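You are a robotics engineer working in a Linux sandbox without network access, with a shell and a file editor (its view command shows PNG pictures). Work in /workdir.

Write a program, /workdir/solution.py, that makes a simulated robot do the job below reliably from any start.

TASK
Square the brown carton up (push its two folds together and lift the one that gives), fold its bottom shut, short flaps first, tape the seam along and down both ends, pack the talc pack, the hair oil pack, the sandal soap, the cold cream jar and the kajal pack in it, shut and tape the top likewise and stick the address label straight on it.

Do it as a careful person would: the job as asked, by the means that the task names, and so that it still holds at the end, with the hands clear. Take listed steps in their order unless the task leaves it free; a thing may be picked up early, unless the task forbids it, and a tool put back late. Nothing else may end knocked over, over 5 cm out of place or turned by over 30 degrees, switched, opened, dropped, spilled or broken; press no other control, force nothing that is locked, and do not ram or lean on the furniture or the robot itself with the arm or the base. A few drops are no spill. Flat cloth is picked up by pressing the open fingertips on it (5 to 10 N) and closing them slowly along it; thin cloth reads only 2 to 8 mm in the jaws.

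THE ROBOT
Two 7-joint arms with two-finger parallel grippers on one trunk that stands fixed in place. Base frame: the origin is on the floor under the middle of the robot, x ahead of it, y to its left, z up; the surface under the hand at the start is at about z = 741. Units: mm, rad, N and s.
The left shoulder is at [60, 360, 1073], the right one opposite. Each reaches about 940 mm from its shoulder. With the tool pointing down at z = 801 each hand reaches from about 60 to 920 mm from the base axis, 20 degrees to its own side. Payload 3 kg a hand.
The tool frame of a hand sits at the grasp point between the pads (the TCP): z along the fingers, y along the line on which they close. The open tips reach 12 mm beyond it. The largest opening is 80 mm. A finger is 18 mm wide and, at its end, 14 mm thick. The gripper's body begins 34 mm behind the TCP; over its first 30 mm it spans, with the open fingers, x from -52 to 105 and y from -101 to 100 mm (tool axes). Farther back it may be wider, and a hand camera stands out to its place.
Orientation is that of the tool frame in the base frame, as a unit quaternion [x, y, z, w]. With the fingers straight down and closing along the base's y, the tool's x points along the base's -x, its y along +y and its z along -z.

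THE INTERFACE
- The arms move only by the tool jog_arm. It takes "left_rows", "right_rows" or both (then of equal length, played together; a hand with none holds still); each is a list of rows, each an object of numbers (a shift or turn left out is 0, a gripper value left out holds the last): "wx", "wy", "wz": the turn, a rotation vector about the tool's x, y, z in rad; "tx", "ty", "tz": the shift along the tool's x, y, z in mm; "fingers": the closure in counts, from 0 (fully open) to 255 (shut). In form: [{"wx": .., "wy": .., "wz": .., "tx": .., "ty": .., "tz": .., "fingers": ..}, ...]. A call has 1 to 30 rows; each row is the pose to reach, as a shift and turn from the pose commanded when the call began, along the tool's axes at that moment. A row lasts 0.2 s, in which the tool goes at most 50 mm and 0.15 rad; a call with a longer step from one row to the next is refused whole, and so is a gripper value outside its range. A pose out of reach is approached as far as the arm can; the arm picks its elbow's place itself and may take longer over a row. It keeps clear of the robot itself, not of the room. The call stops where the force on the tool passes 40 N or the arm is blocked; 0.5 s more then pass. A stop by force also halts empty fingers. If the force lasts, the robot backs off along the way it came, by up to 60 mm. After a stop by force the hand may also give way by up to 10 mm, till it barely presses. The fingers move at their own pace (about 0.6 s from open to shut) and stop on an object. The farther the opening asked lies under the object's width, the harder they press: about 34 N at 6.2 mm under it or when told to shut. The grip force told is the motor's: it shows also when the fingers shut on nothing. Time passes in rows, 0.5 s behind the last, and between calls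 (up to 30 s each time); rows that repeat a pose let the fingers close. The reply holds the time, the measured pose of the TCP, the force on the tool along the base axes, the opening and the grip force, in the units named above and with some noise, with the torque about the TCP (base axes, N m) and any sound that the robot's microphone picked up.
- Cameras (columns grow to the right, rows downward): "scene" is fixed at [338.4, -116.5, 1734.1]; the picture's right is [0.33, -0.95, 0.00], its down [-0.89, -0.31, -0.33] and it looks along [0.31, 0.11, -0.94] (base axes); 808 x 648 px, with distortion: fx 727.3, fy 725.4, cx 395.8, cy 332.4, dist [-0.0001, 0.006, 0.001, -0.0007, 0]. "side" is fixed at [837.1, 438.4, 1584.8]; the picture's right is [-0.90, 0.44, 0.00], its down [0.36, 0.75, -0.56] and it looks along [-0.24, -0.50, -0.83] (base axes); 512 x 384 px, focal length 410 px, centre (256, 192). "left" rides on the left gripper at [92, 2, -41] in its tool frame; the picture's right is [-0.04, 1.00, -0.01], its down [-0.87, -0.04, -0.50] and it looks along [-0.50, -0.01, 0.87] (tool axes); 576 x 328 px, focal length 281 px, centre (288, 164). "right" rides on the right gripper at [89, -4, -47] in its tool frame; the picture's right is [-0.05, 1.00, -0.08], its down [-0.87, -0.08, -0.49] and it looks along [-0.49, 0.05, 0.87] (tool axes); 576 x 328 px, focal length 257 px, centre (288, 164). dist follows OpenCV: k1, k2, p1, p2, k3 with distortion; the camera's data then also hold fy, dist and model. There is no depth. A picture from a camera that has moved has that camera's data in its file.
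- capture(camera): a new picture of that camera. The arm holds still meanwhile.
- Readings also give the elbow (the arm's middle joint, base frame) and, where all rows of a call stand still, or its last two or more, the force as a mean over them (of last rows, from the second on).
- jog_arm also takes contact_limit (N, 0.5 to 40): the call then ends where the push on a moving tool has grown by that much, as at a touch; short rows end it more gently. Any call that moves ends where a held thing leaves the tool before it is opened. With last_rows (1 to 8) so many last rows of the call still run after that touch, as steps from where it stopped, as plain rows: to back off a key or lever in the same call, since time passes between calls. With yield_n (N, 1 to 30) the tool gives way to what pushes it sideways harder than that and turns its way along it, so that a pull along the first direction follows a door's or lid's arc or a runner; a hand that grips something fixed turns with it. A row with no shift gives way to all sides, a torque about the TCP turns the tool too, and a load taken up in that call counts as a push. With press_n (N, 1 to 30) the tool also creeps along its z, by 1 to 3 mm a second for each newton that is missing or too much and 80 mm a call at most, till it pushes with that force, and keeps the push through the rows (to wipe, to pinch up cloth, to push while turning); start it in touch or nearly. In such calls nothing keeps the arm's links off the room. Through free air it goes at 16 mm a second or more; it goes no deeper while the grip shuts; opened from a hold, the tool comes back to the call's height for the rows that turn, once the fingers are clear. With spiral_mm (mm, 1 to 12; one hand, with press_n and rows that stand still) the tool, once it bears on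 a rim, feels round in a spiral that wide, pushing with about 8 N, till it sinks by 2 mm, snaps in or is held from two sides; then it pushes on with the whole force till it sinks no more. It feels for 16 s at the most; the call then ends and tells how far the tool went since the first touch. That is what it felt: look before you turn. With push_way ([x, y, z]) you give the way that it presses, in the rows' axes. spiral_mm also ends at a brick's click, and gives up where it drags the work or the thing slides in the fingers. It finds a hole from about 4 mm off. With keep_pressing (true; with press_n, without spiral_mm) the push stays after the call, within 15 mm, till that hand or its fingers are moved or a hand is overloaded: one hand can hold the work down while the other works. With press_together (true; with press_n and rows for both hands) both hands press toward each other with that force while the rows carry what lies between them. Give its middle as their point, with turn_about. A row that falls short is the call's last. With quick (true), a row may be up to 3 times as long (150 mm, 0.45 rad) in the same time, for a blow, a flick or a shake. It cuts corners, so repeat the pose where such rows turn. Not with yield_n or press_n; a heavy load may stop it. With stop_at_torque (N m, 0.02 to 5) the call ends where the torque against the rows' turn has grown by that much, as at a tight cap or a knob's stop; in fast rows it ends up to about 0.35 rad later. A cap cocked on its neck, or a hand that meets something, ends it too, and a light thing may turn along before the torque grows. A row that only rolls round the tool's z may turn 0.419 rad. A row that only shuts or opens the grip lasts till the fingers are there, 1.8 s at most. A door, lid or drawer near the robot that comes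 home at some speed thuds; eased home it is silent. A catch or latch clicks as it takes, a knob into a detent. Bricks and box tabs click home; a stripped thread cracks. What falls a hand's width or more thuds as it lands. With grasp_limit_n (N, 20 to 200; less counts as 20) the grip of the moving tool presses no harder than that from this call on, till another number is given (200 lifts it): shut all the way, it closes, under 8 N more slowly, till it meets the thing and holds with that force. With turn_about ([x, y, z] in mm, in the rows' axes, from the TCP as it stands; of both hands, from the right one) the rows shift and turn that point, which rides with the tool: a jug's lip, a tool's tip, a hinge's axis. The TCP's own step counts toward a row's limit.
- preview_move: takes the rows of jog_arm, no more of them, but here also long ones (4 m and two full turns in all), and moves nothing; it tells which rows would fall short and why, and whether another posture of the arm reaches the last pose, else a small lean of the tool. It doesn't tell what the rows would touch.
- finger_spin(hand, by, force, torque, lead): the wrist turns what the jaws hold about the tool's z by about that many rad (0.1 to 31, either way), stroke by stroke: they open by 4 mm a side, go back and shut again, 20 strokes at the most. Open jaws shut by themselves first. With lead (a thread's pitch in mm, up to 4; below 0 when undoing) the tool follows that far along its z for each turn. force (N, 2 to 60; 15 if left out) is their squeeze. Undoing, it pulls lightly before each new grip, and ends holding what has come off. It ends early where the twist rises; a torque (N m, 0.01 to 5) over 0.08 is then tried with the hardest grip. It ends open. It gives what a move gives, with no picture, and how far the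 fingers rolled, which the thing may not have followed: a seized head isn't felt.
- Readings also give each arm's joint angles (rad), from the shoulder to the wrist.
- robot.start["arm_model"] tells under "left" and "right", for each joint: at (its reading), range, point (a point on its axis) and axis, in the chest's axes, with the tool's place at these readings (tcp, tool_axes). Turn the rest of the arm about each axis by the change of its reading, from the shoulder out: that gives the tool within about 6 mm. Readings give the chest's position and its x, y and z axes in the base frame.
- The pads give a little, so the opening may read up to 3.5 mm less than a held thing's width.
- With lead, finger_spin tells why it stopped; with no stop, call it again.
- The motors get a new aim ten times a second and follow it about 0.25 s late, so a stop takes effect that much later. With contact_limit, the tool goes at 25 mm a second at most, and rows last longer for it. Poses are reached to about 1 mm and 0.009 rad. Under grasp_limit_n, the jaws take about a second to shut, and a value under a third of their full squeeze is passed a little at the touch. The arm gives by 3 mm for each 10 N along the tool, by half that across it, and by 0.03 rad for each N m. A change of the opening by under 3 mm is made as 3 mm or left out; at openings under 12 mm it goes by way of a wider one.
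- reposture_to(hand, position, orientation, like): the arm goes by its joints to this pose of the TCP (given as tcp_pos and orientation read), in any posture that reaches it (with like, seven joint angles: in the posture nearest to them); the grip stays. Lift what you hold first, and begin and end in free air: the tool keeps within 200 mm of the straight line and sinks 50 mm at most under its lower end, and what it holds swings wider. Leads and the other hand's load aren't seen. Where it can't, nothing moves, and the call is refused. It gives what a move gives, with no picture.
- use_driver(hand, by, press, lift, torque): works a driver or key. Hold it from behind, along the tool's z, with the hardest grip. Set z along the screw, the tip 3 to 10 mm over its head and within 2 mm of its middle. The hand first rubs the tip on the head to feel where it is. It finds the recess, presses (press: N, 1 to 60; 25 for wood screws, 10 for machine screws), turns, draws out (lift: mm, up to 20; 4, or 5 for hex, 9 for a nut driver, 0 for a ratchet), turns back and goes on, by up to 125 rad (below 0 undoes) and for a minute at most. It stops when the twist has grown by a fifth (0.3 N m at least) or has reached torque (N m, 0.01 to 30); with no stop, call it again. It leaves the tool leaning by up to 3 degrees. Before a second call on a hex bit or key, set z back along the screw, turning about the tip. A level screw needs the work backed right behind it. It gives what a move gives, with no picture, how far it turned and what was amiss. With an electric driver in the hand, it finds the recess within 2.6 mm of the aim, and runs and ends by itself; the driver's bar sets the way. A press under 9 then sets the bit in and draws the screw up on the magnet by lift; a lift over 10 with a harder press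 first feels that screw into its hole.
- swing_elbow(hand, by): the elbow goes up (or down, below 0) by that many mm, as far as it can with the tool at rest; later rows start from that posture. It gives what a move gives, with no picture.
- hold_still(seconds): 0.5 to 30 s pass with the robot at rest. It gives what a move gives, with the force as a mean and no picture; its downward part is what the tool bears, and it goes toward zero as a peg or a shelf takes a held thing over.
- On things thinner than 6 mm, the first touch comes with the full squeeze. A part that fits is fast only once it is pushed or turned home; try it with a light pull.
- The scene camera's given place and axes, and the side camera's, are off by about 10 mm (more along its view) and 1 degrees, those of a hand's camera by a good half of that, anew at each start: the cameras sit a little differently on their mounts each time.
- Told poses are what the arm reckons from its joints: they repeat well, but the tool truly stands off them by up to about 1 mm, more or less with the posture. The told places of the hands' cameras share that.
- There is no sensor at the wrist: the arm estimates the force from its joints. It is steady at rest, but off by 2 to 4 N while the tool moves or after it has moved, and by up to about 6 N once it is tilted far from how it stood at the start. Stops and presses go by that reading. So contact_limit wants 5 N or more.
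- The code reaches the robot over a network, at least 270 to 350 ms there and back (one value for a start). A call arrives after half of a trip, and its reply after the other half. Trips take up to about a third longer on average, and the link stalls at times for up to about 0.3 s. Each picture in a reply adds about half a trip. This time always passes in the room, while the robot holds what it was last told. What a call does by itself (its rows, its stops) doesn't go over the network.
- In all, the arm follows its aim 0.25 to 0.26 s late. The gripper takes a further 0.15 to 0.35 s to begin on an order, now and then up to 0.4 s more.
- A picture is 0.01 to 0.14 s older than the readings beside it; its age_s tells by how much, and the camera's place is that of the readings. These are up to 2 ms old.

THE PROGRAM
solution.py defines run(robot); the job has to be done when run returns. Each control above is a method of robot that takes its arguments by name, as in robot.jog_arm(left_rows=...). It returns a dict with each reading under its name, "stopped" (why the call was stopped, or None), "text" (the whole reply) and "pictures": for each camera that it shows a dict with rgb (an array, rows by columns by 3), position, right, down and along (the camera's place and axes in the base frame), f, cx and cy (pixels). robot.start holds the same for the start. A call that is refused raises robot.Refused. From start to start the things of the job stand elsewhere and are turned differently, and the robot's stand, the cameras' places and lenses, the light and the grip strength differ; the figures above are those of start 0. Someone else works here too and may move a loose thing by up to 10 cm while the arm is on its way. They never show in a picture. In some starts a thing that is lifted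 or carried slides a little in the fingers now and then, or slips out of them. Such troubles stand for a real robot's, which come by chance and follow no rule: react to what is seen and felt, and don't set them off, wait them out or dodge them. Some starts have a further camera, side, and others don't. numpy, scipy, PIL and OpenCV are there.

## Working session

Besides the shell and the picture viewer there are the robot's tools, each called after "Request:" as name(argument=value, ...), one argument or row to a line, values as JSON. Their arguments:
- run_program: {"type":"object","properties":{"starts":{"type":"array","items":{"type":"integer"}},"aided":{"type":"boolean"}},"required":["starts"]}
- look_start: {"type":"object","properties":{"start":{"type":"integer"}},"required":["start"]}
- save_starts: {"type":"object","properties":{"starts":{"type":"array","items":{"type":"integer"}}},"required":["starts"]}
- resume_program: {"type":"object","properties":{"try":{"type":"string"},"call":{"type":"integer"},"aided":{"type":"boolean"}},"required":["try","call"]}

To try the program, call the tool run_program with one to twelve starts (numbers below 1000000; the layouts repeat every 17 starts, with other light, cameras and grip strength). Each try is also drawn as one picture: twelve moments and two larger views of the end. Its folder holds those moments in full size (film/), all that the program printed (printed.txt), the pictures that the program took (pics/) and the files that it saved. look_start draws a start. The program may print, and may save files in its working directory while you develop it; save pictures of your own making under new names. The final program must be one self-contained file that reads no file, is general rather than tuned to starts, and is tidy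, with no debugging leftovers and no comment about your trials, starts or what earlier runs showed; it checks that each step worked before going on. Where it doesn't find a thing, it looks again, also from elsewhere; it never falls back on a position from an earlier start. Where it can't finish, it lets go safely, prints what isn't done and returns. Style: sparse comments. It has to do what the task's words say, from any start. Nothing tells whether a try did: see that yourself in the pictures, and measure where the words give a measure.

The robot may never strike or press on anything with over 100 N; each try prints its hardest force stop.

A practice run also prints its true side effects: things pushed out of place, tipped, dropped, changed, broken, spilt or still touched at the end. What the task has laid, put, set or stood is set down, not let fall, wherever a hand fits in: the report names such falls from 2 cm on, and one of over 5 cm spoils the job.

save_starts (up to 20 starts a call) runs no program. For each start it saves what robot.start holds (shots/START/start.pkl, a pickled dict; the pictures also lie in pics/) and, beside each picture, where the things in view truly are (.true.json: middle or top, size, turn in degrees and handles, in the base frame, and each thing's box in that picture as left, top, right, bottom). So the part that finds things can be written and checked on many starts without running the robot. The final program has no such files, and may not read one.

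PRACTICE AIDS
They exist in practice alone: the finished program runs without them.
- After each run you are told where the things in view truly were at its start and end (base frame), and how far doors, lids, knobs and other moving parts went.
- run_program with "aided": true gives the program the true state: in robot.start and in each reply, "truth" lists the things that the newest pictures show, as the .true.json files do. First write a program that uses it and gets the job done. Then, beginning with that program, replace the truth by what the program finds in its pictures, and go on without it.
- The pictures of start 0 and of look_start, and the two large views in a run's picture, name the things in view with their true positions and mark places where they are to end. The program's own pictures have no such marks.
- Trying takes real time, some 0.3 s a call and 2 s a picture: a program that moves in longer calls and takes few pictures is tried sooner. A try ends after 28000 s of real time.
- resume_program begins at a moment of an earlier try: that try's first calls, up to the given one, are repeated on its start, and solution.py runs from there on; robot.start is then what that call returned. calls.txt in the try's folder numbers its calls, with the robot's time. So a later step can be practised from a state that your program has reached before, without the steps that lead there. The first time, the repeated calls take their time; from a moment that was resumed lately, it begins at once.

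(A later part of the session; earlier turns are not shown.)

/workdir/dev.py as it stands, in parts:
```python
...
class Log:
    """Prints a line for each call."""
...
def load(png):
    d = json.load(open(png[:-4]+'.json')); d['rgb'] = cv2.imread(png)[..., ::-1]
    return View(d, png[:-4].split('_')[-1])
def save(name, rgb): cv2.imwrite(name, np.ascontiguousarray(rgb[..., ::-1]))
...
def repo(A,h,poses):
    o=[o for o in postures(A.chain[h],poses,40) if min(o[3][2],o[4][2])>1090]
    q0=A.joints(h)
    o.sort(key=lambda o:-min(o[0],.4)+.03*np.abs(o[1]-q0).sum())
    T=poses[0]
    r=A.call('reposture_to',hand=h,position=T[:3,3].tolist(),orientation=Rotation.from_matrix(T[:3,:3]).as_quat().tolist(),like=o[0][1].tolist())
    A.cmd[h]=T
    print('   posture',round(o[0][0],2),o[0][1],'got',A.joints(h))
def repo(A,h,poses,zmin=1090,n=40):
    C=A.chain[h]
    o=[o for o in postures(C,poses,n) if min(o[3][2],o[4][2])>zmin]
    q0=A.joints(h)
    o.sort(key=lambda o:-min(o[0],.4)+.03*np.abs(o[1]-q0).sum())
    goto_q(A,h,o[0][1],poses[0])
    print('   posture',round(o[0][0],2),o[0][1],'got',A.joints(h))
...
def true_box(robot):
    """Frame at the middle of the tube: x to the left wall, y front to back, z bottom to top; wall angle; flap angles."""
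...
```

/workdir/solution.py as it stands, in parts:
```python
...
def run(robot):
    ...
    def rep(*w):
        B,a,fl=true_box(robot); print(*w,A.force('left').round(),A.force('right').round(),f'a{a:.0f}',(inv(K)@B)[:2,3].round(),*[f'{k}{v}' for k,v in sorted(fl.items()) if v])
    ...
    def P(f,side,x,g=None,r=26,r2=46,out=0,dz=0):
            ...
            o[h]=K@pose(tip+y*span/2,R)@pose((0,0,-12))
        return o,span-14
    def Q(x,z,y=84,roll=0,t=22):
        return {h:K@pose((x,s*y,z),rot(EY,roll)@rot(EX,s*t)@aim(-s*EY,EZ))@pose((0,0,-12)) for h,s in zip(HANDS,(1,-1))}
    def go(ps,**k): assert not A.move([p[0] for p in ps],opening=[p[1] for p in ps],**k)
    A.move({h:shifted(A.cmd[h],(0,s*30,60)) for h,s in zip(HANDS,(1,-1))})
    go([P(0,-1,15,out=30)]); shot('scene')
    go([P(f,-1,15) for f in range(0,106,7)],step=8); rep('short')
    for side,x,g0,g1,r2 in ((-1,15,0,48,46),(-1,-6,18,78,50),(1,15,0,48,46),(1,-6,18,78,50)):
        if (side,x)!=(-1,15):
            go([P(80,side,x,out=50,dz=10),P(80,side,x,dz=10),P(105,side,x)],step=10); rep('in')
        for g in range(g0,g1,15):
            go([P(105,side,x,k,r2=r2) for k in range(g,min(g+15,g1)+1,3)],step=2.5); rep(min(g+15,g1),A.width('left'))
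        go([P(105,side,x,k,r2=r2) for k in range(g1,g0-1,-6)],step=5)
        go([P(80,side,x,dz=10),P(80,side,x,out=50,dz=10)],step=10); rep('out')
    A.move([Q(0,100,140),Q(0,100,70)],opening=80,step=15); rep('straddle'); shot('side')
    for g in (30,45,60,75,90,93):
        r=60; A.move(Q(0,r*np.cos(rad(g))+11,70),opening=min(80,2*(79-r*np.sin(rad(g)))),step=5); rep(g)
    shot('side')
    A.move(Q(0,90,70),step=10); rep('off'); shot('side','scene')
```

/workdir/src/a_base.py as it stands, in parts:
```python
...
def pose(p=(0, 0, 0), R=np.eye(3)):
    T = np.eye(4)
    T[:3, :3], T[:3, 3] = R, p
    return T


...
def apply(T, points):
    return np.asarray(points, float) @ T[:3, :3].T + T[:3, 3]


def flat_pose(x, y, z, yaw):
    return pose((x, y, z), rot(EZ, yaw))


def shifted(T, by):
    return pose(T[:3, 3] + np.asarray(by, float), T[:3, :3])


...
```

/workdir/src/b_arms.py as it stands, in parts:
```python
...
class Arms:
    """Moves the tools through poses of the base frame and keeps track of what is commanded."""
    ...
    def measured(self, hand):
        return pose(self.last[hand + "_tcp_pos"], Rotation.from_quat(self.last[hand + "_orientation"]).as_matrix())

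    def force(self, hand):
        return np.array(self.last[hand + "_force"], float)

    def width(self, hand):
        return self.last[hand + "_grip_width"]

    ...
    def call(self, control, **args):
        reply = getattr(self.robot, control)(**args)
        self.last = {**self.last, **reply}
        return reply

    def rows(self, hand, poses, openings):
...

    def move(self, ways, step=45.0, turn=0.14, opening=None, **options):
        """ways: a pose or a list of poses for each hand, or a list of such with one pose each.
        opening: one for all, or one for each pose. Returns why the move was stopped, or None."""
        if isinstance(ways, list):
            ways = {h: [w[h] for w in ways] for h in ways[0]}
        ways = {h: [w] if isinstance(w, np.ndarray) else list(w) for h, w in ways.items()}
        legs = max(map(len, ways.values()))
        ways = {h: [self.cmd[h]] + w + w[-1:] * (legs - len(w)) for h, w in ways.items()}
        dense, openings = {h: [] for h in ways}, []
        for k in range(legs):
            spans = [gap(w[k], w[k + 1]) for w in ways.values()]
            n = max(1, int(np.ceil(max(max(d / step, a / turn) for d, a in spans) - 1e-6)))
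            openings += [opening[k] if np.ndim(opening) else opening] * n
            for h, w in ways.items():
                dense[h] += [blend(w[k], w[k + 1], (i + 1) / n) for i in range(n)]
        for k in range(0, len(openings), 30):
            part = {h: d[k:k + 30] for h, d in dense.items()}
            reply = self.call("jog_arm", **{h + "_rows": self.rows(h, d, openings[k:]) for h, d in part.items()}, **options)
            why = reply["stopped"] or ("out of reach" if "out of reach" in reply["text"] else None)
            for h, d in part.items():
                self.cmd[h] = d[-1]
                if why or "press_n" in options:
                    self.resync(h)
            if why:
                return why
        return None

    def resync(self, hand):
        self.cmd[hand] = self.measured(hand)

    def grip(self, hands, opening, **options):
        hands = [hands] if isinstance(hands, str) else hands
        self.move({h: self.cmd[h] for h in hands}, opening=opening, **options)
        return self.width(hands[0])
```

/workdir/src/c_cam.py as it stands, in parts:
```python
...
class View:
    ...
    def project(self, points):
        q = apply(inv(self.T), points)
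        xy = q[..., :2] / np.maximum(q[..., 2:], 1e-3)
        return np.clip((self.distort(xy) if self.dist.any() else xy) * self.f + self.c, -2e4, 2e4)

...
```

Request:
resume_program(
  try="022_start13",
  call=75,
  aided=true,
)

```text
start 13: the program crashed; ended at 195 s after 21 calls; force stops 0; side effects: parcel left bottom is still touched; parcel back bottom is still touched; parcel right bottom is still touched; picture: runs/028_start13/film.png
truly, at the start (base frame, mm): brown carton middle [754.0, -189.0, 735.0], turned -78.0 degrees; talc pack middle [846.0, -1.0, 747.0], turned -8.0 degrees; brown carton inside top [713.0, -198.0, 811.0], turned -78.0 degrees; hair oil pack middle [584.0, 14.0, 750.0], turned 125.0 degrees; sandal soap middle [597.0, 115.0, 746.0], turned 62.0 degrees; cold cream jar middle [683.0, 210.0, 751.0], turned -65.0 degrees; kajal pack middle [746.0, -17.0, 742.0], turned -84.0 degrees; address label middle [827.0, 122.0, 808.0], turned -84.0 degrees; brown carton front bottom flap middle [670.0, -207.0, 735.0], turned to 0.0 degrees (shut 90.0, open 0.0); brown carton left bottom flap middle [666.0, -172.0, 741.0], turned to 0.0 degrees (shut 90.0, open 0.0); brown carton back bottom flap middle [701.0, -353.0, 744.0], turned to 0.0 degrees (shut 90.0, open 0.0); brown carton right bottom flap middle [712.0, -387.0, 737.0], turned to -0.0 degrees (shut 90.0, open 0.0); label feeder middle [853.0, 125.0, 770.0], turned -84.0 degrees; brown carton left wall middle [747.0, -155.0, 741.0], turned to 2.0 degrees (shut 90.0, open 0.0); brown carton back wall middle [785.0, -336.0, 744.0], turned to 178.0 degrees (shut 90.0, open 0.0); brown carton left top flap middle [828.0, -138.0, 741.0], turned to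 0.0 degrees (shut 90.0, open 0.0)
truly, at the end (base frame, mm): brown carton middle [598.0, -228.0, 857.0], turned -77.0 degrees; talc pack middle [846.0, -1.0, 747.0], turned -8.0 degrees; brown carton inside top [673.0, -211.0, 899.0], turned -77.0 degrees; hair oil pack middle [588.0, -22.0, 750.0], turned 124.0 degrees; sandal soap middle [597.0, 115.0, 746.0], turned 62.0 degrees; cold cream jar middle [683.0, 210.0, 751.0], turned -65.0 degrees; kajal pack middle [746.0, -17.0, 742.0], turned -84.0 degrees; address label middle [827.0, 122.0, 808.0], turned -84.0 degrees; brown carton left bottom flap middle [657.0, -138.0, 902.0], turned to 88.0 degrees (shut 90.0, open 0.0); brown carton right bottom flap middle [689.0, -282.0, 905.0], turned to 83.7 degrees (shut 90.0, open 0.0); brown carton right wall middle [698.0, -319.0, 857.0], turned to 90.3 degrees (shut 90.0, open 0.0); brown carton back bottom flap middle [730.0, -197.0, 938.0], turned to 29.3 degrees (shut 90.0, open 0.0); brown carton left wall middle [648.0, -101.0, 857.0], turned to 90.3 degrees (shut 90.0, open 0.0); brown carton back wall middle [748.0, -193.0, 857.0], turned to 89.7 degrees (shut 90.0, open 0.0); brown carton front bottom flap middle [613.0, -225.0, 940.0], turned to 22.8 degrees (shut 90.0, open 0.0); brown carton right top flap middle [698.0, -319.0, 774.0], turned to -0.0 degrees (shut 90.0, open 0.0)
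truly, parts that move: brown carton front bottom flap turns from 90 (shut) to 0 (open) degrees: 0 at the start, 0 to 66.1 on the way, 22.8 at the end; brown carton left bottom flap turns from 90 (shut) to 0 (open) degrees: 0 at the start, 0 to 103.5 on the way, 88 at the end; brown carton back bottom flap turns from 90 (shut) to 0 (open) degrees: 0 at the start, 0 to 29.3 on the way, 29.3 at the end; brown carton right bottom flap turns from 90 (shut) to 0 (open) degrees: -0 at the start, -0 to 103.3 on the way, 83.7 at the end; brown carton left wall turns from 90 (shut) to 0 (open) degrees: 2 at the start, 2 to 90.3 on the way, 90.3 at the end; brown carton back wall turns from 90 (shut) to 0 (open) degrees: 178 at the start, 89.7 to 178 on the way, 89.7 at the end; brown carton left top flap turns from 90 (shut) to 0 (open) degrees: 0 at the start, 0 to 0 on the way, 0 at the end; brown carton right wall turns from 90 (shut) to 0 (open) degrees: 88.6 at the start, 87.8 to 90.3 on the way, 90.3 at the end
short [-1.  5. 10.] [ 1. -9. 14.] a88 [-0. -0.] lb104 rb103
15 64.2 [-5.  3. 14.] [ 2. -8. 14.] a88 [-1. -0.] fb17 lb99 rb99
30 51.8 [-2.  2. 15.] [ 0. -5. 16.] a88 [ 2. -0.] fb28 lb96 rb97
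45 39.2 [-5.  3. 18.] [ 1. -5. 19.] a88 [ 3. -1.] fb39 lb94 rb95
48 36.8 [-4.  1. 19.] [-1. -5. 22.] a88 [ 4. -0.] fb41 lb94 rb95
out [-1. -2.  2.] [ 0. -2.  3.] a89 [ 6. -1.] fb18 lb85 rb77
in [-4.  6. 13.] [ 0. -5. 14.] a89 [ 7. -1.] fb18 lb102 rb100
33 64.8 [-4.  4. 13.] [ 2. -5. 16.] a88 [ 6. -1.] fb28 lb100 rb99
48 53.2 [-4.  3. 16.] [ 1. -5. 17.] a88 [ 6. -1.] fb38 lb99 rb98
63 39.4 [-4.  3. 15.] [ 0. -5. 16.] a89 [ 8. -1.] fb53 lb98 rb97
78 30.8 [-3.  2. 14.] [-1. -5. 15.] a88 [10. -1.] fb66 lb99 rb98
out [-2. -1.  2.] [-1. -4.  4.] a88 [ 9. -1.] fb30 lb88 rb82
in [-5. 12. 17.] [ 2. -9. 20.] a88 [ 9. 18.] fb30 lb94 rb81
15 64.6 [ 5.  9. 16.] [-5. -8. 20.] a89 [ 6. 18.] bb12 fb26 lb95 rb81
30 52.0 [ 4. 11. 21.] [ -3. -12.  20.] a90 [ 5. 17.] bb21 fb23 lb92 rb82
  [21] 194.5 jog_arm  L [ 695.1 -123.2  938.8] F[0.4 1.4 6.3] w41.2 R [ 710.5 -325.4  935.5] F[ 0.5 -3.8 10.8] w40.0 STOP stopped in row 6 (left hand): the held thing left the tool; the commanded pose is now the measured one
Traceback (most recent call last):
  File "solution.py", line 38, in run
    go([P(105,side,x,k,r2=r2) for k in range(g,min(g+15,g1)+1,3)],step=2.5); rep(min(g+15,g1),A.width('left'))
    ~~^^^^^^^^^^^^^^^^^^^^^^^^^^^^^^^^^^^^^^^^^^^^^^^^^^^^^^^^^^^^^^^^^^^^^
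  File "solution.py", line 30, in go
    def go(ps,**k): assert not A.move([p[0] for p in ps],opening=[p[1] for p in ps],**k)
                           ^^^^^^^^^^^^^^^^^^^^^^^^^^^^^^^^^^^^^^^^^^^^^^^^^^^^^^^^^^^^^
AssertionError
```

```bash
cd /workdir && python - <<'EOF'
s=open('src/b_arms.py').read()
a=s.index("        for k in range(0, len(openings), 30):"); b=s.index("    def resync")
s=s[:a]+'''        k = 0
        while k < len(openings):
            part = {h: d[k:k + 30] for h, d in dense.items()}
            reply = self.call("jog_arm", **{h + "_rows": self.rows(h, d, openings[k:]) for h, d in part.items()}, **options)
            why = reply["stopped"] or ("out of reach" if "out of reach" in reply["text"] else None)
            for h, d in part.items():
                self.cmd[h] = d[-1]
                if why or "press_n" in options:
                    self.resync(h)
            row = re.search(r"stopped in row (\\d+)", reply["text"])
            if why and (holding or "left the tool" not in reply["text"]):
                return why
            k += int(row.group(1)) if row else 30
        return None

'''+s[b:]
s=s.replace("opening=None, **options):\n        \"\"\"ways","opening=None, holding=False, **options):\n        \"\"\"ways")
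open('src/b_arms.py','w').write(s)
s=open('src/a_base.py').read(); open('src/a_base.py','w').write("import re\n\n"+s)
s=open('solution.py').read()
a=s.index("    for side,x,g0"); b=s.index("    A.move([Q(0,100,140)")
s=s[:a]+'''    for side,x,g0,g1,r2 in ((-1,15,0,60,50),(-1,-10,24,99,54),(1,15,0,60,50),(1,-10,24,99,54)):
        if (side,x)!=(-1,15):
            go([P(80,side,x+22,out=50,dz=10),P(80,side,x+22,dz=10),P(80,side,x,g0,r2=r2,dz=10),P(105,side,x,g0,r2=r2)],step=8); rep('in')
        for g in range(g0,g1,15):
            go([P(105,side,x+(k-g0)/12,k,r2=r2) for k in range(g,min(g+15,g1)+1,3)],step=2.5); rep(min(g+15,g1),A.width('left'))
        go([P(105,side,x+(k-g0)/12,k,r2=r2) for k in range(g1,g1//2-12,-6)],step=5)
        go([P(80,side,x,g1//2-12,r2=r2,dz=8),P(80,side,x,g1//2-12,r2=r2,out=50,dz=8)],step=10); rep('out')
'''+s[b:]
open('solution.py','w').write(s)
EOF
```

```text
(no output)
```

Request:
resume_program(
  try="022_start13",
  call=75,
  aided=true,
)

```text
start 13: the program ran to its end; ended at 247 s after 45 calls; force stops 0; side effects: none; picture: runs/029_start13/film.png
truly, at the start (base frame, mm): brown carton middle [754.0, -189.0, 735.0], turned -78.0 degrees; talc pack middle [846.0, -1.0, 747.0], turned -8.0 degrees; brown carton inside top [713.0, -198.0, 811.0], turned -78.0 degrees; hair oil pack middle [584.0, 14.0, 750.0], turned 125.0 degrees; sandal soap middle [597.0, 115.0, 746.0], turned 62.0 degrees; cold cream jar middle [683.0, 210.0, 751.0], turned -65.0 degrees; kajal pack middle [746.0, -17.0, 742.0], turned -84.0 degrees; address label middle [827.0, 122.0, 808.0], turned -84.0 degrees; brown carton front bottom flap middle [670.0, -207.0, 735.0], turned to 0.0 degrees (shut 90.0, open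 0.0); brown carton left bottom flap middle [666.0, -172.0, 741.0], turned to 0.0 degrees (shut 90.0, open 0.0); brown carton back bottom flap middle [701.0, -353.0, 744.0], turned to 0.0 degrees (shut 90.0, open 0.0); brown carton right bottom flap middle [712.0, -387.0, 737.0], turned to -0.0 degrees (shut 90.0, open 0.0); label feeder middle [853.0, 125.0, 770.0], turned -84.0 degrees; brown carton left wall middle [747.0, -155.0, 741.0], turned to 2.0 degrees (shut 90.0, open 0.0); brown carton back wall middle [785.0, -336.0, 744.0], turned to 178.0 degrees (shut 90.0, open 0.0); brown carton left top flap middle [828.0, -138.0, 741.0], turned to 0.0 degrees (shut 90.0, open 0.0)
truly, at the end (base frame, mm): brown carton middle [595.0, -234.0, 857.0], turned -84.0 degrees; talc pack middle [846.0, -1.0, 747.0], turned -8.0 degrees; brown carton inside top [671.0, -226.0, 899.0], turned -84.0 degrees; hair oil pack middle [588.0, -22.0, 750.0], turned 124.0 degrees; sandal soap middle [597.0, 115.0, 746.0], turned 62.0 degrees; cold cream jar middle [683.0, 210.0, 751.0], turned -65.0 degrees; kajal pack middle [746.0, -17.0, 742.0], turned -84.0 degrees; address label middle [827.0, 122.0, 808.0], turned -84.0 degrees; brown carton left bottom flap middle [664.0, -154.0, 903.0], turned to 87.8 degrees (shut 90.0, open 0.0); brown carton right bottom flap middle [680.0, -300.0, 903.0], turned to 87.8 degrees (shut 90.0, open 0.0); brown carton front bottom flap middle [624.0, -231.0, 929.0], turned to 50.2 degrees (shut 90.0, open 0.0); brown carton back bottom flap middle [719.0, -224.0, 929.0], turned to 50.3 degrees (shut 90.0, open 0.0); brown carton left wall middle [660.0, -116.0, 857.0], turned to 88.9 degrees (shut 90.0, open 0.0); brown carton right wall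 middle [683.0, -338.0, 857.0], turned to 88.9 degrees (shut 90.0, open 0.0); brown carton back wall middle [748.0, -221.0, 857.0], turned to 91.1 degrees (shut 90.0, open 0.0); brown carton left top flap middle [660.0, -116.0, 774.0], turned to 0.0 degrees (shut 90.0, open 0.0)
truly, parts that move: brown carton front bottom flap turns from 90 (shut) to 0 (open) degrees: 0 at the start, 0 to 90.7 on the way, 50.2 at the end; brown carton left bottom flap turns from 90 (shut) to 0 (open) degrees: 0 at the start, 0 to 103.5 on the way, 87.8 at the end; brown carton back bottom flap turns from 90 (shut) to 0 (open) degrees: 0 at the start, -5.2 to 90.3 on the way, 50.3 at the end; brown carton right bottom flap turns from 90 (shut) to 0 (open) degrees: -0 at the start, -0 to 103.3 on the way, 87.8 at the end; brown carton left wall turns from 90 (shut) to 0 (open) degrees: 2 at the start, 2 to 89 on the way, 88.9 at the end; brown carton back wall turns from 90 (shut) to 0 (open) degrees: 178 at the start, 91 to 178 on the way, 91.1 at the end; brown carton left top flap turns from 90 (shut) to 0 (open) degrees: 0 at the start, 0 to 0 on the way, 0 at the end; brown carton right wall turns from 90 (shut) to 0 (open) degrees: 88.6 at the start, 87.4 to 89 on the way, 88.9 at the end
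1. -9. 14.] a88 [-0. -0.] lb104 rb103
15 63.8 [-3.  4. 12.] [ 3. -7. 15.] a88 [-3. -1.] fb19 lb98 rb98
30 54.6 [-1.  2. 18.] [ 0. -5. 17.] a88 [-3. -0.] fb32 lb95 rb95
45 39.2 [-4.  2. 20.] [ 1. -6. 21.] a87 [-4. -0.] fb44 lb94 rb93
60 25.2 [-2.  3. 24.] [ 2. -5. 24.] a88 [-5. -0.] bb-5 fb57 lb90 rb90
out [-3. -0.  2.] [ 0. -4.  3.] a88 [ 2. -0.] bb-1 fb26 lb88 rb80
in [-3.  3. 14.] [-0. -6. 14.] a87 [ 1. -1.] bb-1 fb27 lb99 rb98
39 60.2 [-2.  3. 12.] [-1. -5. 18.] a87 [-0. -1.] bb-1 fb42 lb98 rb98
54 49.0 [-6.  4. 16.] [ 2. -4. 18.] a88 [-1. -1.] bb-1 fb50 lb98 rb97
69 33.6 [-6.  5. 18.] [ 2. -6. 16.] a88 [-1. -2.] bb-1 fb64 lb98 rb97
84 21.0 [-4.  1. 14.] [ 1. -5. 17.] a89 [ 1. -2.] bb-1 fb78 lb100 rb99
99 14.0 [-0. -2. 17.] [-1. -1. 24.] a89 [-2. -1.] bb-1 fb91 lb96 rb94
out [-2. -1.  3.] [-0. -2.  4.] a88 [-3. -2.] bb-1 fb46 lb88 rb84
in [-2.  3. 13.] [ 1. -5. 16.] a88 [-5. -2.] fb46 lb101 rb99
15 64.2 [-1.  4. 13.] [ 2. -5. 15.] a88 [-4. -1.] bb14 fb46 lb100 rb97
30 51.6 [-3.  4. 18.] [ 1. -3. 20.] a88 [-5. -2.] bb24 fb46 lb97 rb94
45 39.2 [-2.  3. 18.] [ 1. -3. 24.] a88 [-4. -2.] bb38 fb46 lb94 rb92
60 25.0 [-1.  6. 22.] [ 1. -5. 28.] a88 [-2. -2.] bb52 fb46 lb91 rb89
out [-1.  0.  3.] [ 0. -2.  5.] a89 [-10.  -1.] bb24 fb46 lb88 rb86
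in [-2.  3. 13.] [-0. -3. 16.] a89 [-5. -2.] bb24 fb46 lb100 rb99
39 60.8 [-2.  5. 14.] [ 0. -3. 19.] a89 [-4. -2.] bb35 fb46 lb100 rb99
54 48.4 [-2.  4. 16.] [-0. -4. 22.] a88 [-2. -2.] bb47 fb46 lb99 rb98
69 34.8 [-2.  3. 16.] [ 1. -5. 20.] a88 [-2. -2.] bb60 fb46 lb98 rb97
84 21.2 [-1.  3. 13.] [-2. -5. 18.] a88 [-3. -2.] bb77 fb46 lb100 rb98
  [31] 222.7 jog_arm  L [ 669.7 -131.   919.2] F[-2.2  1.6  6.3] w12.2 R [ 690.2 -323.3  918.8] F[-1.7 -2.6 10. ] w10.6 STOP stopped in row 6 (left hand): the held thing left the tool; the commanded pose is now the measured one
99 12.2 [-2.  2.  6.] [-2. -3. 10.] a88 [ 5. -2.] bb89 fb46 lb90 rb90
out [-2. -1.  2.] [ 0. -1.  3.] a88 [ 1. -0.] bb48 fb46 lb88 rb88
straddle [-1.  0.  3.] [ 0. -2.  5.] a88 [ 1. -0.] bb48 fb46 lb88 rb88
30 [-2.  0.  3.] [ 0. -4.  5.] a88 [ 1. -0.] bb48 fb46 lb88 rb88
45 [-3.  0.  4.] [ 1. -4.  6.] a88 [ 1. -0.] bb48 fb46 lb88 rb88
60 [-2. -0.  6.] [ 1. -4.  6.] a89 [ 0. -0.] bb60 fb60 lb88 rb88
75 [-1. -1.  6.] [ 0. -3.  6.] a89 [ 1. -0.] bb76 fb75 lb89 rb89
90 [-2. -0.  9.] [ 0. -4.  8.] a89 [ 1. -0.] bb90 fb90 lb90 rb90
93 [-2.  1. 13.] [ 0. -3. 13.] a89 [ 1. -0.] bb90 fb90 lb90 rb90
off [-2. -0.  2.] [ 1. -3.  5.] a89 [ 1. -0.] bb50 fb50 lb88 rb88
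```

```bash
cd /workdir && cp solution.py exp/flaps_ok.py
cat > solution.py <<'EOF'
import sys; sys.path.insert(0,'/workdir')
from dev import *
def run(robot):
    robot = Log(robot, True); A = Arms(robot)
    zt=733
    def rep(*w):
        B,a,fl=true_box(robot); print(*w,A.force('left').round(),A.force('right').round(),f'a{a:.0f}',(inv(K)@B)[:2,3].round() if B is not None else '',*[f'{k}{v}' for k,v in sorted(fl.items()) if v])
    def shot(*cs):
        for c in cs: A.call('capture', camera=c)
    K=flat_pose(671.5,-227,zt+174,6)
    A.move({'right':[shifted(A.cmd['right'],(0,-100,60)),pose((700,-650,930),DOWN)]},opening=80); shot('right')
    t = robot.T['red tape gun']; G = flat_pose(*t['handles'][0], t['yaw']); print(t)
    H = pose((-5,0,4), rot(EY,-40)@aim(-EZ,EX))
    repo(A,'right',[shifted(G@H,(0,0,130)),G@H],zmin=950)
    assert not A.move({'right': shifted(G@H,(0,0,50))}, opening=45)
    A.move({'right': G@H}, contact_limit=8)
    A.grip('right', 0); print(A.width('right'))
    A.move({'right': [shifted(A.cmd['right'],(0,0,80)),shifted(A.cmd['right'],(-120,50,400))]}, step=25)
    def gun(y,z,th):
        x = -np.cos(rad(th))*EY - np.sin(rad(th))*EZ
        n = np.cross(EZ,EY)
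        return K@pose((0,y,z),np.column_stack([x,np.cross(n,x),n]))@pose((-234,32,0))@H
    repo(A,'right',[gun(-200,60,130),gun(-130,-45,130),gun(-114,12,100),gun(114,12,60),gun(126,-45,20)],zmin=1000,n=80)
    shot('scene')
    L=lambda z,y=70:K@pose((0,y,z),rot(EX,35)@aim(-EY,EZ))@pose((9,0,-12))
    A.move({'left':L(70)},opening=70); A.move({'left':L(-4)},step=6); rep('held')
    A.move({'right':gun(-145,-45,130)},step=15)
    A.move({'right':gun(-115,-45,130)},contact_limit=5); rep('wall')
    print((inv(K)@A.cmd['right']@inv(H)@pose((234,-32,0)))[:3,3]); shot('scene','side')
EOF
```

```text
(no output)
```

Request:
resume_program(
  try="029_start13",
  call=120,
  aided=true,
)

```text
start 13: the program crashed; ended at 252 s after 2 calls; force stops 0; side effects: none; picture: runs/030_start13/film.png
truly, at the start (base frame, mm): brown carton middle [754.0, -189.0, 735.0], turned -78.0 degrees; talc pack middle [846.0, -1.0, 747.0], turned -8.0 degrees; brown carton inside top [713.0, -198.0, 811.0], turned -78.0 degrees; hair oil pack middle [584.0, 14.0, 750.0], turned 125.0 degrees; sandal soap middle [597.0, 115.0, 746.0], turned 62.0 degrees; cold cream jar middle [683.0, 210.0, 751.0], turned -65.0 degrees; kajal pack middle [746.0, -17.0, 742.0], turned -84.0 degrees; address label middle [827.0, 122.0, 808.0], turned -84.0 degrees; brown carton front bottom flap middle [670.0, -207.0, 735.0], turned to 0.0 degrees (shut 90.0, open 0.0); brown carton left bottom flap middle [666.0, -172.0, 741.0], turned to 0.0 degrees (shut 90.0, open 0.0); brown carton back bottom flap middle [701.0, -353.0, 744.0], turned to 0.0 degrees (shut 90.0, open 0.0); brown carton right bottom flap middle [712.0, -387.0, 737.0], turned to -0.0 degrees (shut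 90.0, open 0.0); label feeder middle [853.0, 125.0, 770.0], turned -84.0 degrees; brown carton left wall middle [747.0, -155.0, 741.0], turned to 2.0 degrees (shut 90.0, open 0.0); brown carton back wall middle [785.0, -336.0, 744.0], turned to 178.0 degrees (shut 90.0, open 0.0); brown carton left top flap middle [828.0, -138.0, 741.0], turned to 0.0 degrees (shut 90.0, open 0.0)
truly, at the end (base frame, mm): brown carton middle [595.0, -234.0, 857.0], turned -84.0 degrees; talc pack middle [846.0, -1.0, 747.0], turned -8.0 degrees; brown carton inside top [671.0, -226.0, 899.0], turned -84.0 degrees; hair oil pack middle [588.0, -22.0, 750.0], turned 124.0 degrees; sandal soap middle [597.0, 115.0, 746.0], turned 62.0 degrees; cold cream jar middle [683.0, 210.0, 751.0], turned -65.0 degrees; kajal pack middle [746.0, -17.0, 742.0], turned -84.0 degrees; address label middle [827.0, 122.0, 808.0], turned -84.0 degrees; brown carton left bottom flap middle [664.0, -154.0, 903.0], turned to 87.8 degrees (shut 90.0, open 0.0); brown carton front bottom flap middle [624.0, -231.0, 929.0], turned to 50.2 degrees (shut 90.0, open 0.0); brown carton back bottom flap middle [719.0, -224.0, 929.0], turned to 50.3 degrees (shut 90.0, open 0.0); brown carton left wall middle [660.0, -116.0, 857.0], turned to 88.9 degrees (shut 90.0, open 0.0); brown carton back wall middle [748.0, -221.0, 857.0], turned to 91.1 degrees (shut 90.0, open 0.0); brown carton right bottom flap middle [680.0, -300.0, 903.0], turned to 87.8 degrees (shut 90.0, open 0.0); brown carton left top flap middle [660.0, -116.0, 774.0], turned to 0.0 degrees (shut 90.0, open 0.0); red tape gun middle [831.0, -618.0, 762.0], turned 63.0 degrees
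truly, parts that move: brown carton front bottom flap turns from 90 (shut) to 0 (open) degrees: 0 at the start, 0 to 90.7 on the way, 50.2 at the end; brown carton left bottom flap turns from 90 (shut) to 0 (open) degrees: 0 at the start, 0 to 103.5 on the way, 87.8 at the end; brown carton back bottom flap turns from 90 (shut) to 0 (open) degrees: 0 at the start, -5.2 to 90.3 on the way, 50.3 at the end; brown carton right bottom flap turns from 90 (shut) to 0 (open) degrees: -0 at the start, -0 to 103.3 on the way, 87.8 at the end; brown carton left wall turns from 90 (shut) to 0 (open) degrees: 2 at the start, 2 to 89 on the way, 88.9 at the end; brown carton back wall turns from 90 (shut) to 0 (open) degrees: 178 at the start, 91 to 178 on the way, 91.1 at the end; brown carton left top flap turns from 90 (shut) to 0 (open) degrees: 0 at the start, 0 to 0 on the way, 0 at the end; brown carton right wall turns from 90 (shut) to 0 (open) degrees: 88.6 at the start, 87.4 to 89 on the way, 88.9 at the end
{'name': 'red tape gun', 'centre': [831.0, -618.0, 762.0], 'size': [307.0, 125.0, 58.0], 'yaw': 63.0, 'tilt': 0, 'foot_top_z': [733.0, 791.0], 'handles': [[804.0, -709.0, 762.0]]}
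Traceback (most recent call last):
  File "solution.py", line 14, in run
    repo(A,'right',[shifted(G@H,(0,0,130)),G@H],zmin=950)
    ~~~~^^^^^^^^^^^^^^^^^^^^^^^^^^^^^^^^^^^^^^^^^^^^^^^^^
  File "/workdir/dev.py", line 88, in repo
    goto_q(A,h,o[0][1],poses[0])
               ~^^^
IndexError: list index out of range
```

```bash
cd /workdir && python - <<'EOF'
s=open('solution.py').read()
s=s.replace("    H = pose((-5,0,4)","""    H = pose((45,0,-3.5),rot(EX,-8)@aim(-EZ,-EX))
    assert not A.move({'right': shifted(G@H,(0,0,60))}, opening=45)
    A.move({'right': G@H}, contact_limit=8); A.grip('right', 0)
    G2=flat_pose(660,-660,762,20)
    A.move({'right':[shifted(G@H,(0,0,30)),shifted(G2@H,(0,0,30))]},step=20); A.move({'right':shifted(G2@H,(0,0,1))},step=6); A.grip('right',60)
    A.move({'right':shifted(G2@H,(0,0,150))}); shot('right')
    t = robot.T['red tape gun']; G = flat_pose(*t['handles'][0], t['yaw']); print(t)
    H = pose((-5,0,4)""")
open('solution.py','w').write(s)
EOF
```

```text
(no output)
```

Request:
resume_program(
  try="029_start13",
  call=120,
  aided=true,
)

```text
start 13: the program ran to its end; ended at 301 s after 23 calls; force stops 0; side effects: parcel back bottom is still touched; parcel front bottom is still touched; parcel gun is still touched; picture: runs/031_start13/film.png
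truly, at the start (base frame, mm): brown carton middle [754.0, -189.0, 735.0], turned -78.0 degrees; talc pack middle [846.0, -1.0, 747.0], turned -8.0 degrees; brown carton inside top [713.0, -198.0, 811.0], turned -78.0 degrees; hair oil pack middle [584.0, 14.0, 750.0], turned 125.0 degrees; sandal soap middle [597.0, 115.0, 746.0], turned 62.0 degrees; cold cream jar middle [683.0, 210.0, 751.0], turned -65.0 degrees; kajal pack middle [746.0, -17.0, 742.0], turned -84.0 degrees; address label middle [827.0, 122.0, 808.0], turned -84.0 degrees; brown carton front bottom flap middle [670.0, -207.0, 735.0], turned to 0.0 degrees (shut 90.0, open 0.0); brown carton left bottom flap middle [666.0, -172.0, 741.0], turned to 0.0 degrees (shut 90.0, open 0.0); brown carton back bottom flap middle [701.0, -353.0, 744.0], turned to 0.0 degrees (shut 90.0, open 0.0); brown carton right bottom flap middle [712.0, -387.0, 737.0], turned to -0.0 degrees (shut 90.0, open 0.0); label feeder middle [853.0, 125.0, 770.0], turned -84.0 degrees; brown carton left wall middle [747.0, -155.0, 741.0], turned to 2.0 degrees (shut 90.0, open 0.0); brown carton back wall middle [785.0, -336.0, 744.0], turned to 178.0 degrees (shut 90.0, open 0.0); brown carton left top flap middle [828.0, -138.0, 741.0], turned to 0.0 degrees (shut 90.0, open 0.0)
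truly, at the end (base frame, mm): brown carton middle [596.0, -227.0, 857.0], turned -83.0 degrees; talc pack middle [846.0, -1.0, 747.0], turned -8.0 degrees; brown carton inside top [672.0, -218.0, 899.0], turned -83.0 degrees; hair oil pack middle [588.0, -22.0, 750.0], turned 124.0 degrees; sandal soap middle [597.0, 115.0, 746.0], turned 62.0 degrees; cold cream jar middle [683.0, 210.0, 751.0], turned -65.0 degrees; kajal pack middle [746.0, -17.0, 742.0], turned -84.0 degrees; address label middle [827.0, 122.0, 808.0], turned -84.0 degrees; brown carton left bottom flap middle [663.0, -146.0, 901.0], turned to 89.6 degrees (shut 90.0, open 0.0); brown carton front bottom flap middle [633.0, -222.0, 907.0], turned to 87.6 degrees (shut 90.0, open 0.0); brown carton back bottom flap middle [711.0, -216.0, 907.0], turned to 86.8 degrees (shut 90.0, open 0.0); brown carton left wall middle [659.0, -108.0, 857.0], turned to 88.9 degrees (shut 90.0, open 0.0); brown carton back wall middle [748.0, -211.0, 857.0], turned to 91.1 degrees (shut 90.0, open 0.0); red tape gun middle [697.0, -471.0, 937.0], turned 96.0 degrees; brown carton right bottom flap middle [681.0, -292.0, 901.0], turned to 89.5 degrees (shut 90.0, open 0.0); brown carton left top flap middle [659.0, -108.0, 774.0], turned to 0.0 degrees (shut 90.0, open 0.0)
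truly, parts that move: brown carton front bottom flap turns from 90 (shut) to 0 (open) degrees: 0 at the start, 0 to 87.6 on the way, 87.6 at the end; brown carton left bottom flap turns from 90 (shut) to 0 (open) degrees: 0 at the start, 0 to 89.6 on the way, 89.6 at the end; brown carton back bottom flap turns from 90 (shut) to 0 (open) degrees: 0 at the start, 0 to 86.8 on the way, 86.8 at the end; brown carton right bottom flap turns from 90 (shut) to 0 (open) degrees: -0 at the start, -0 to 89.5 on the way, 89.5 at the end; brown carton left wall turns from 90 (shut) to 0 (open) degrees: 2 at the start, 2 to 89 on the way, 88.9 at the end; brown carton back wall turns from 90 (shut) to 0 (open) degrees: 178 at the start, 91 to 178 on the way, 91.1 at the end; brown carton left top flap turns from 90 (shut) to 0 (open) degrees: 0 at the start, 0 to 0 on the way, 0 at the end; brown carton right wall turns from 90 (shut) to 0 (open) degrees: 88.9 at the start, 88.9 to 88.9 on the way, 88.9 at the end
{'name': 'red tape gun', 'centre': [831.0, -618.0, 762.0], 'size': [307.0, 125.0, 58.0], 'yaw': 63.0, 'tilt': 0, 'foot_top_z': [733.0, 791.0], 'handles': [[804.0, -709.0, 762.0]]}
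{'name': 'red tape gun', 'centre': [743.0, -613.0, 762.0], 'size': [307.0, 125.0, 58.0], 'yaw': 20.0, 'tilt': 0, 'foot_top_z': [733.0, 791.0], 'handles': [[661.0, -662.0, 762.0]]}
   posture 0.83 [-0.6  0.5  0.1  2.   1.2  0.5  1.2] got [-0.6  0.5  0.1  1.9  1.2  0.5  1.3]
22.0
   posture 0.5 [-0.6  0.2  0.1  1.8  1.2  1.  -1. ] got [-0.6  0.2  0.   1.8  1.3  1.  -1. ]
held [-2. -0. 14.] [-1.  1. -1.] a89 [ 0. -0.] bb86 fb87 lb90 rb90
  [21] 299.6 jog_arm  R [ 697.8 -520.5 1024.3] F[-1.8 -1.3 -0.5] w22.0  heard: rip
wall [-1. -0. 13.] [-2. -1. -0.] a89 [1. 8.] bb87 fb88 lb90 rb90
[  -0. -115.  -45.]
```

```bash
cd /workdir && tail -3 runs/031_start13/calls.txt; cat > solution.py <<'EOF'
import sys; sys.path.insert(0,'/workdir')
from dev import *
def run(robot):
    robot = Log(robot, True); A = Arms(robot)
    zt=733
    H = pose((-5,0,4), rot(EY,-40)@aim(-EZ,EX))
    def rep(*w):
        B,a,fl=true_box(robot); print(*w,A.force('left').round(),A.force('right').round(),(inv(K)@A.measured('right')@inv(H)@pose((234,-32,0)))[1:3,3].round(),(inv(K)@B)[:3,3].round() if B is not None else '',*[f'{k}{v}' for k,v in sorted(fl.items()) if v and k[0] in 'fb' or k[1]=='t' and v])
    def shot(*cs):
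        for c in cs: A.call('capture', camera=c)
    K=flat_pose(671.5,-219,zt+176,7)
    def gun(y,z,th):
        x = -np.cos(rad(th))*EY - np.sin(rad(th))*EZ
        n = np.cross(EZ,EY)
        return K@pose((0,y,z),np.column_stack([x,np.cross(n,x),n]))@pose((-234,32,0))@H
    L=lambda z,y=62:K@pose((0,y,z),rot(EX,35)@aim(-EY,EZ))@pose((9,0,-12))
    A.move({'left':L(-10)},step=6); rep('held')
    def go(*p):
        assert not A.move({'right':[gun(*q) for q in p]},step=6,turn=.05); rep(p[-1])
    go((-122,-25,130)); go((-122,0,125)); shot('scene','side')
    go((-120,6,120),(-114,9,115)); go((-70,9,110)); go((-10,9,110)); shot('scene','side','left')
    A.move({'left':[L(30),L(90,200)]},step=10); rep('left off'); shot('scene','side','left')
EOF
```

```text
141 299.6 s jog_arm
142 300.0 s capture
143 300.6 s capture
```

Request:
resume_program(
  try="031_start13",
  call=142,
  aided=true,
)

```text
start 13: the program ran to its end; ended at 324 s after 15 calls; force stops 0; side effects: parcel gun is still touched; picture: runs/032_start13/film.png
truly, at the start (base frame, mm): brown carton middle [754.0, -189.0, 735.0], turned -78.0 degrees; talc pack middle [846.0, -1.0, 747.0], turned -8.0 degrees; brown carton inside top [713.0, -198.0, 811.0], turned -78.0 degrees; hair oil pack middle [584.0, 14.0, 750.0], turned 125.0 degrees; sandal soap middle [597.0, 115.0, 746.0], turned 62.0 degrees; cold cream jar middle [683.0, 210.0, 751.0], turned -65.0 degrees; kajal pack middle [746.0, -17.0, 742.0], turned -84.0 degrees; address label middle [827.0, 122.0, 808.0], turned -84.0 degrees; brown carton front bottom flap middle [670.0, -207.0, 735.0], turned to 0.0 degrees (shut 90.0, open 0.0); brown carton left bottom flap middle [666.0, -172.0, 741.0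], turned to 0.0 degrees (shut 90.0, open 0.0); brown carton back bottom flap middle [701.0, -353.0, 744.0], turned to 0.0 degrees (shut 90.0, open 0.0); brown carton right bottom flap middle [712.0, -387.0, 737.0], turned to -0.0 degrees (shut 90.0, open 0.0); label feeder middle [853.0, 125.0, 770.0], turned -84.0 degrees; brown carton left wall middle [747.0, -155.0, 741.0], turned to 2.0 degrees (shut 90.0, open 0.0); brown carton back wall middle [785.0, -336.0, 744.0], turned to 178.0 degrees (shut 90.0, open 0.0); brown carton left top flap middle [828.0, -138.0, 741.0], turned to 0.0 degrees (shut 90.0, open 0.0)
truly, at the end (base frame, mm): brown carton middle [596.0, -227.0, 857.0], turned -83.0 degrees; talc pack middle [846.0, -1.0, 747.0], turned -8.0 degrees; brown carton inside top [672.0, -218.0, 899.0], turned -83.0 degrees; hair oil pack middle [588.0, -22.0, 750.0], turned 124.0 degrees; sandal soap middle [597.0, 115.0, 746.0], turned 62.0 degrees; cold cream jar middle [683.0, 210.0, 751.0], turned -65.0 degrees; kajal pack middle [746.0, -17.0, 742.0], turned -84.0 degrees; address label middle [827.0, 122.0, 808.0], turned -84.0 degrees; red tape gun middle [685.0, -321.0, 1036.0], turned 96.0 degrees; brown carton left bottom flap middle [663.0, -146.0, 901.0], turned to 89.7 degrees (shut 90.0, open 0.0); brown carton left wall middle [659.0, -108.0, 857.0], turned to 88.9 degrees (shut 90.0, open 0.0); brown carton front bottom flap middle [634.0, -222.0, 905.0], turned to 89.9 degrees (shut 90.0, open 0.0); brown carton back bottom flap middle [711.0, -216.0, 905.0], turned to 89.8 degrees (shut 90.0, open 0.0); brown carton right bottom flap middle [681.0, -292.0, 901.0], turned to 89.7 degrees (shut 90.0, open 0.0); brown carton left top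 flap middle [659.0, -108.0, 774.0], turned to 0.0 degrees (shut 90.0, open 0.0); brown carton back wall middle [749.0, -211.0, 857.0], turned to 91.1 degrees (shut 90.0, open 0.0)
truly, parts that move: brown carton front bottom flap turns from 90 (shut) to 0 (open) degrees: 0 at the start, 0 to 90.3 on the way, 89.9 at the end; brown carton left bottom flap turns from 90 (shut) to 0 (open) degrees: 0 at the start, 0 to 90 on the way, 89.7 at the end; brown carton back bottom flap turns from 90 (shut) to 0 (open) degrees: 0 at the start, 0 to 90.3 on the way, 89.8 at the end; brown carton right bottom flap turns from 90 (shut) to 0 (open) degrees: -0 at the start, -0 to 90 on the way, 89.7 at the end; brown carton left wall turns from 90 (shut) to 0 (open) degrees: 2 at the start, 2 to 89 on the way, 88.9 at the end; brown carton back wall turns from 90 (shut) to 0 (open) degrees: 178 at the start, 91 to 178 on the way, 91.1 at the end; brown carton left top flap turns from 90 (shut) to 0 (open) degrees: 0 at the start, 0 to 0 on the way, 0 at the end; brown carton right wall turns from 90 (shut) to 0 (open) degrees: 88.9 at the start, 88.9 to 88.9 on the way, 88.9 at the end
held [-1.  0. 26.] [-2. -1. -1.] [-127.  -50.] [  1.  -0. -52.] bb90 fb90
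  [2] 303.2 jog_arm  R [ 703.4 -519.7 1047.1] F[-1.2 -3.9 -0.3] w22.0  heard: rip
(-122, -25, 130) [-1. -0. 26.] [-1. -4. -0.] [-126.  -26.] [  1.  -0. -52.] bb90 fb90
  [3] 305.7 jog_arm  R [ 701.8 -503.5 1088.9] F[-0.7 -1.9  2.3] w22.0  heard: rip, rip
(-122, 0, 125) [-2.  0. 26.] [-1. -2.  2.] [-120.    5.] [  1.  -0. -52.] bb90 fb90
(-114, 9, 115) [-3.  0. 26.] [-1.  1.  0.] [-111.   13.] [  1.  -0. -52.] bb90 fb90
(-70, 9, 110) [-3.  0. 26.] [-0.  0. -2.] [-66.  14.] [  1.  -0. -52.] bb90 fb90
  [8] 315.7 jog_arm  R [ 681.7 -341.  1135.2] F[-0.6  0.6 -2.2] w22.0  heard: snap
(-10, 9, 110) [-3.  0. 26.] [-1.  1. -2.] [-6. 15.] [  1.  -0. -52.] bb90 fb90
left off [-1. -0.  2.] [-0.  1. -3.] [-6. 15.] [  1.  -0. -52.] bb90 fb90
```

```bash
cd /workdir && P=runs/032_start13/pics; ls $P | tr '\n' ' '; cat > crop.py <<'EOF'
"""crop.py out x y z half_mm px files... : crops round a base point"""
import sys; from dev import *
out=sys.argv[1]; p=np.array(list(map(float,sys.argv[2:5]))); half=float(sys.argv[5]); n=int(sys.argv[6]); ims=[]
for f in sys.argv[7:]:
    v=load(f); c=v.project(p); r=half*v.f[0]/apply(inv(v.T),p)[2]; s=n/2/r
    im=cv2.warpAffine(v.rgb,np.array([[s,0,n/2-s*c[0]],[0,s,n/2-s*c[1]]]),(n,n),flags=cv2.INTER_CUBIC)
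    cv2.putText(im,f.split('/')[-1],(3,12),0,.4,(255,255,0),1); ims.append(im)
k=max(1,1500//n)
while len(ims)>k and len(ims)%k: ims.append(ims[0]*0)
save(out,np.vstack([np.hstack(ims[i:i+k]) for i in range(0,len(ims),k)]))
EOF
python crop.py v/a.png 675 -270 905 150 480 $(ls $P/*scene.png | tail -3) $(ls $P/*side.png | tail -2) $(ls $P/*left.png | tail -1)
```

```text
188_scene.json 188_scene.png 192_scene.json 192_scene.png 193_side.json 193_side.png 197_scene.json 197_scene.png 198_side.json 198_side.png 199_left.json 199_left.png 201_scene.json 201_scene.png 202_side.json 202_side.png 203_left.json 203_left.png 
```

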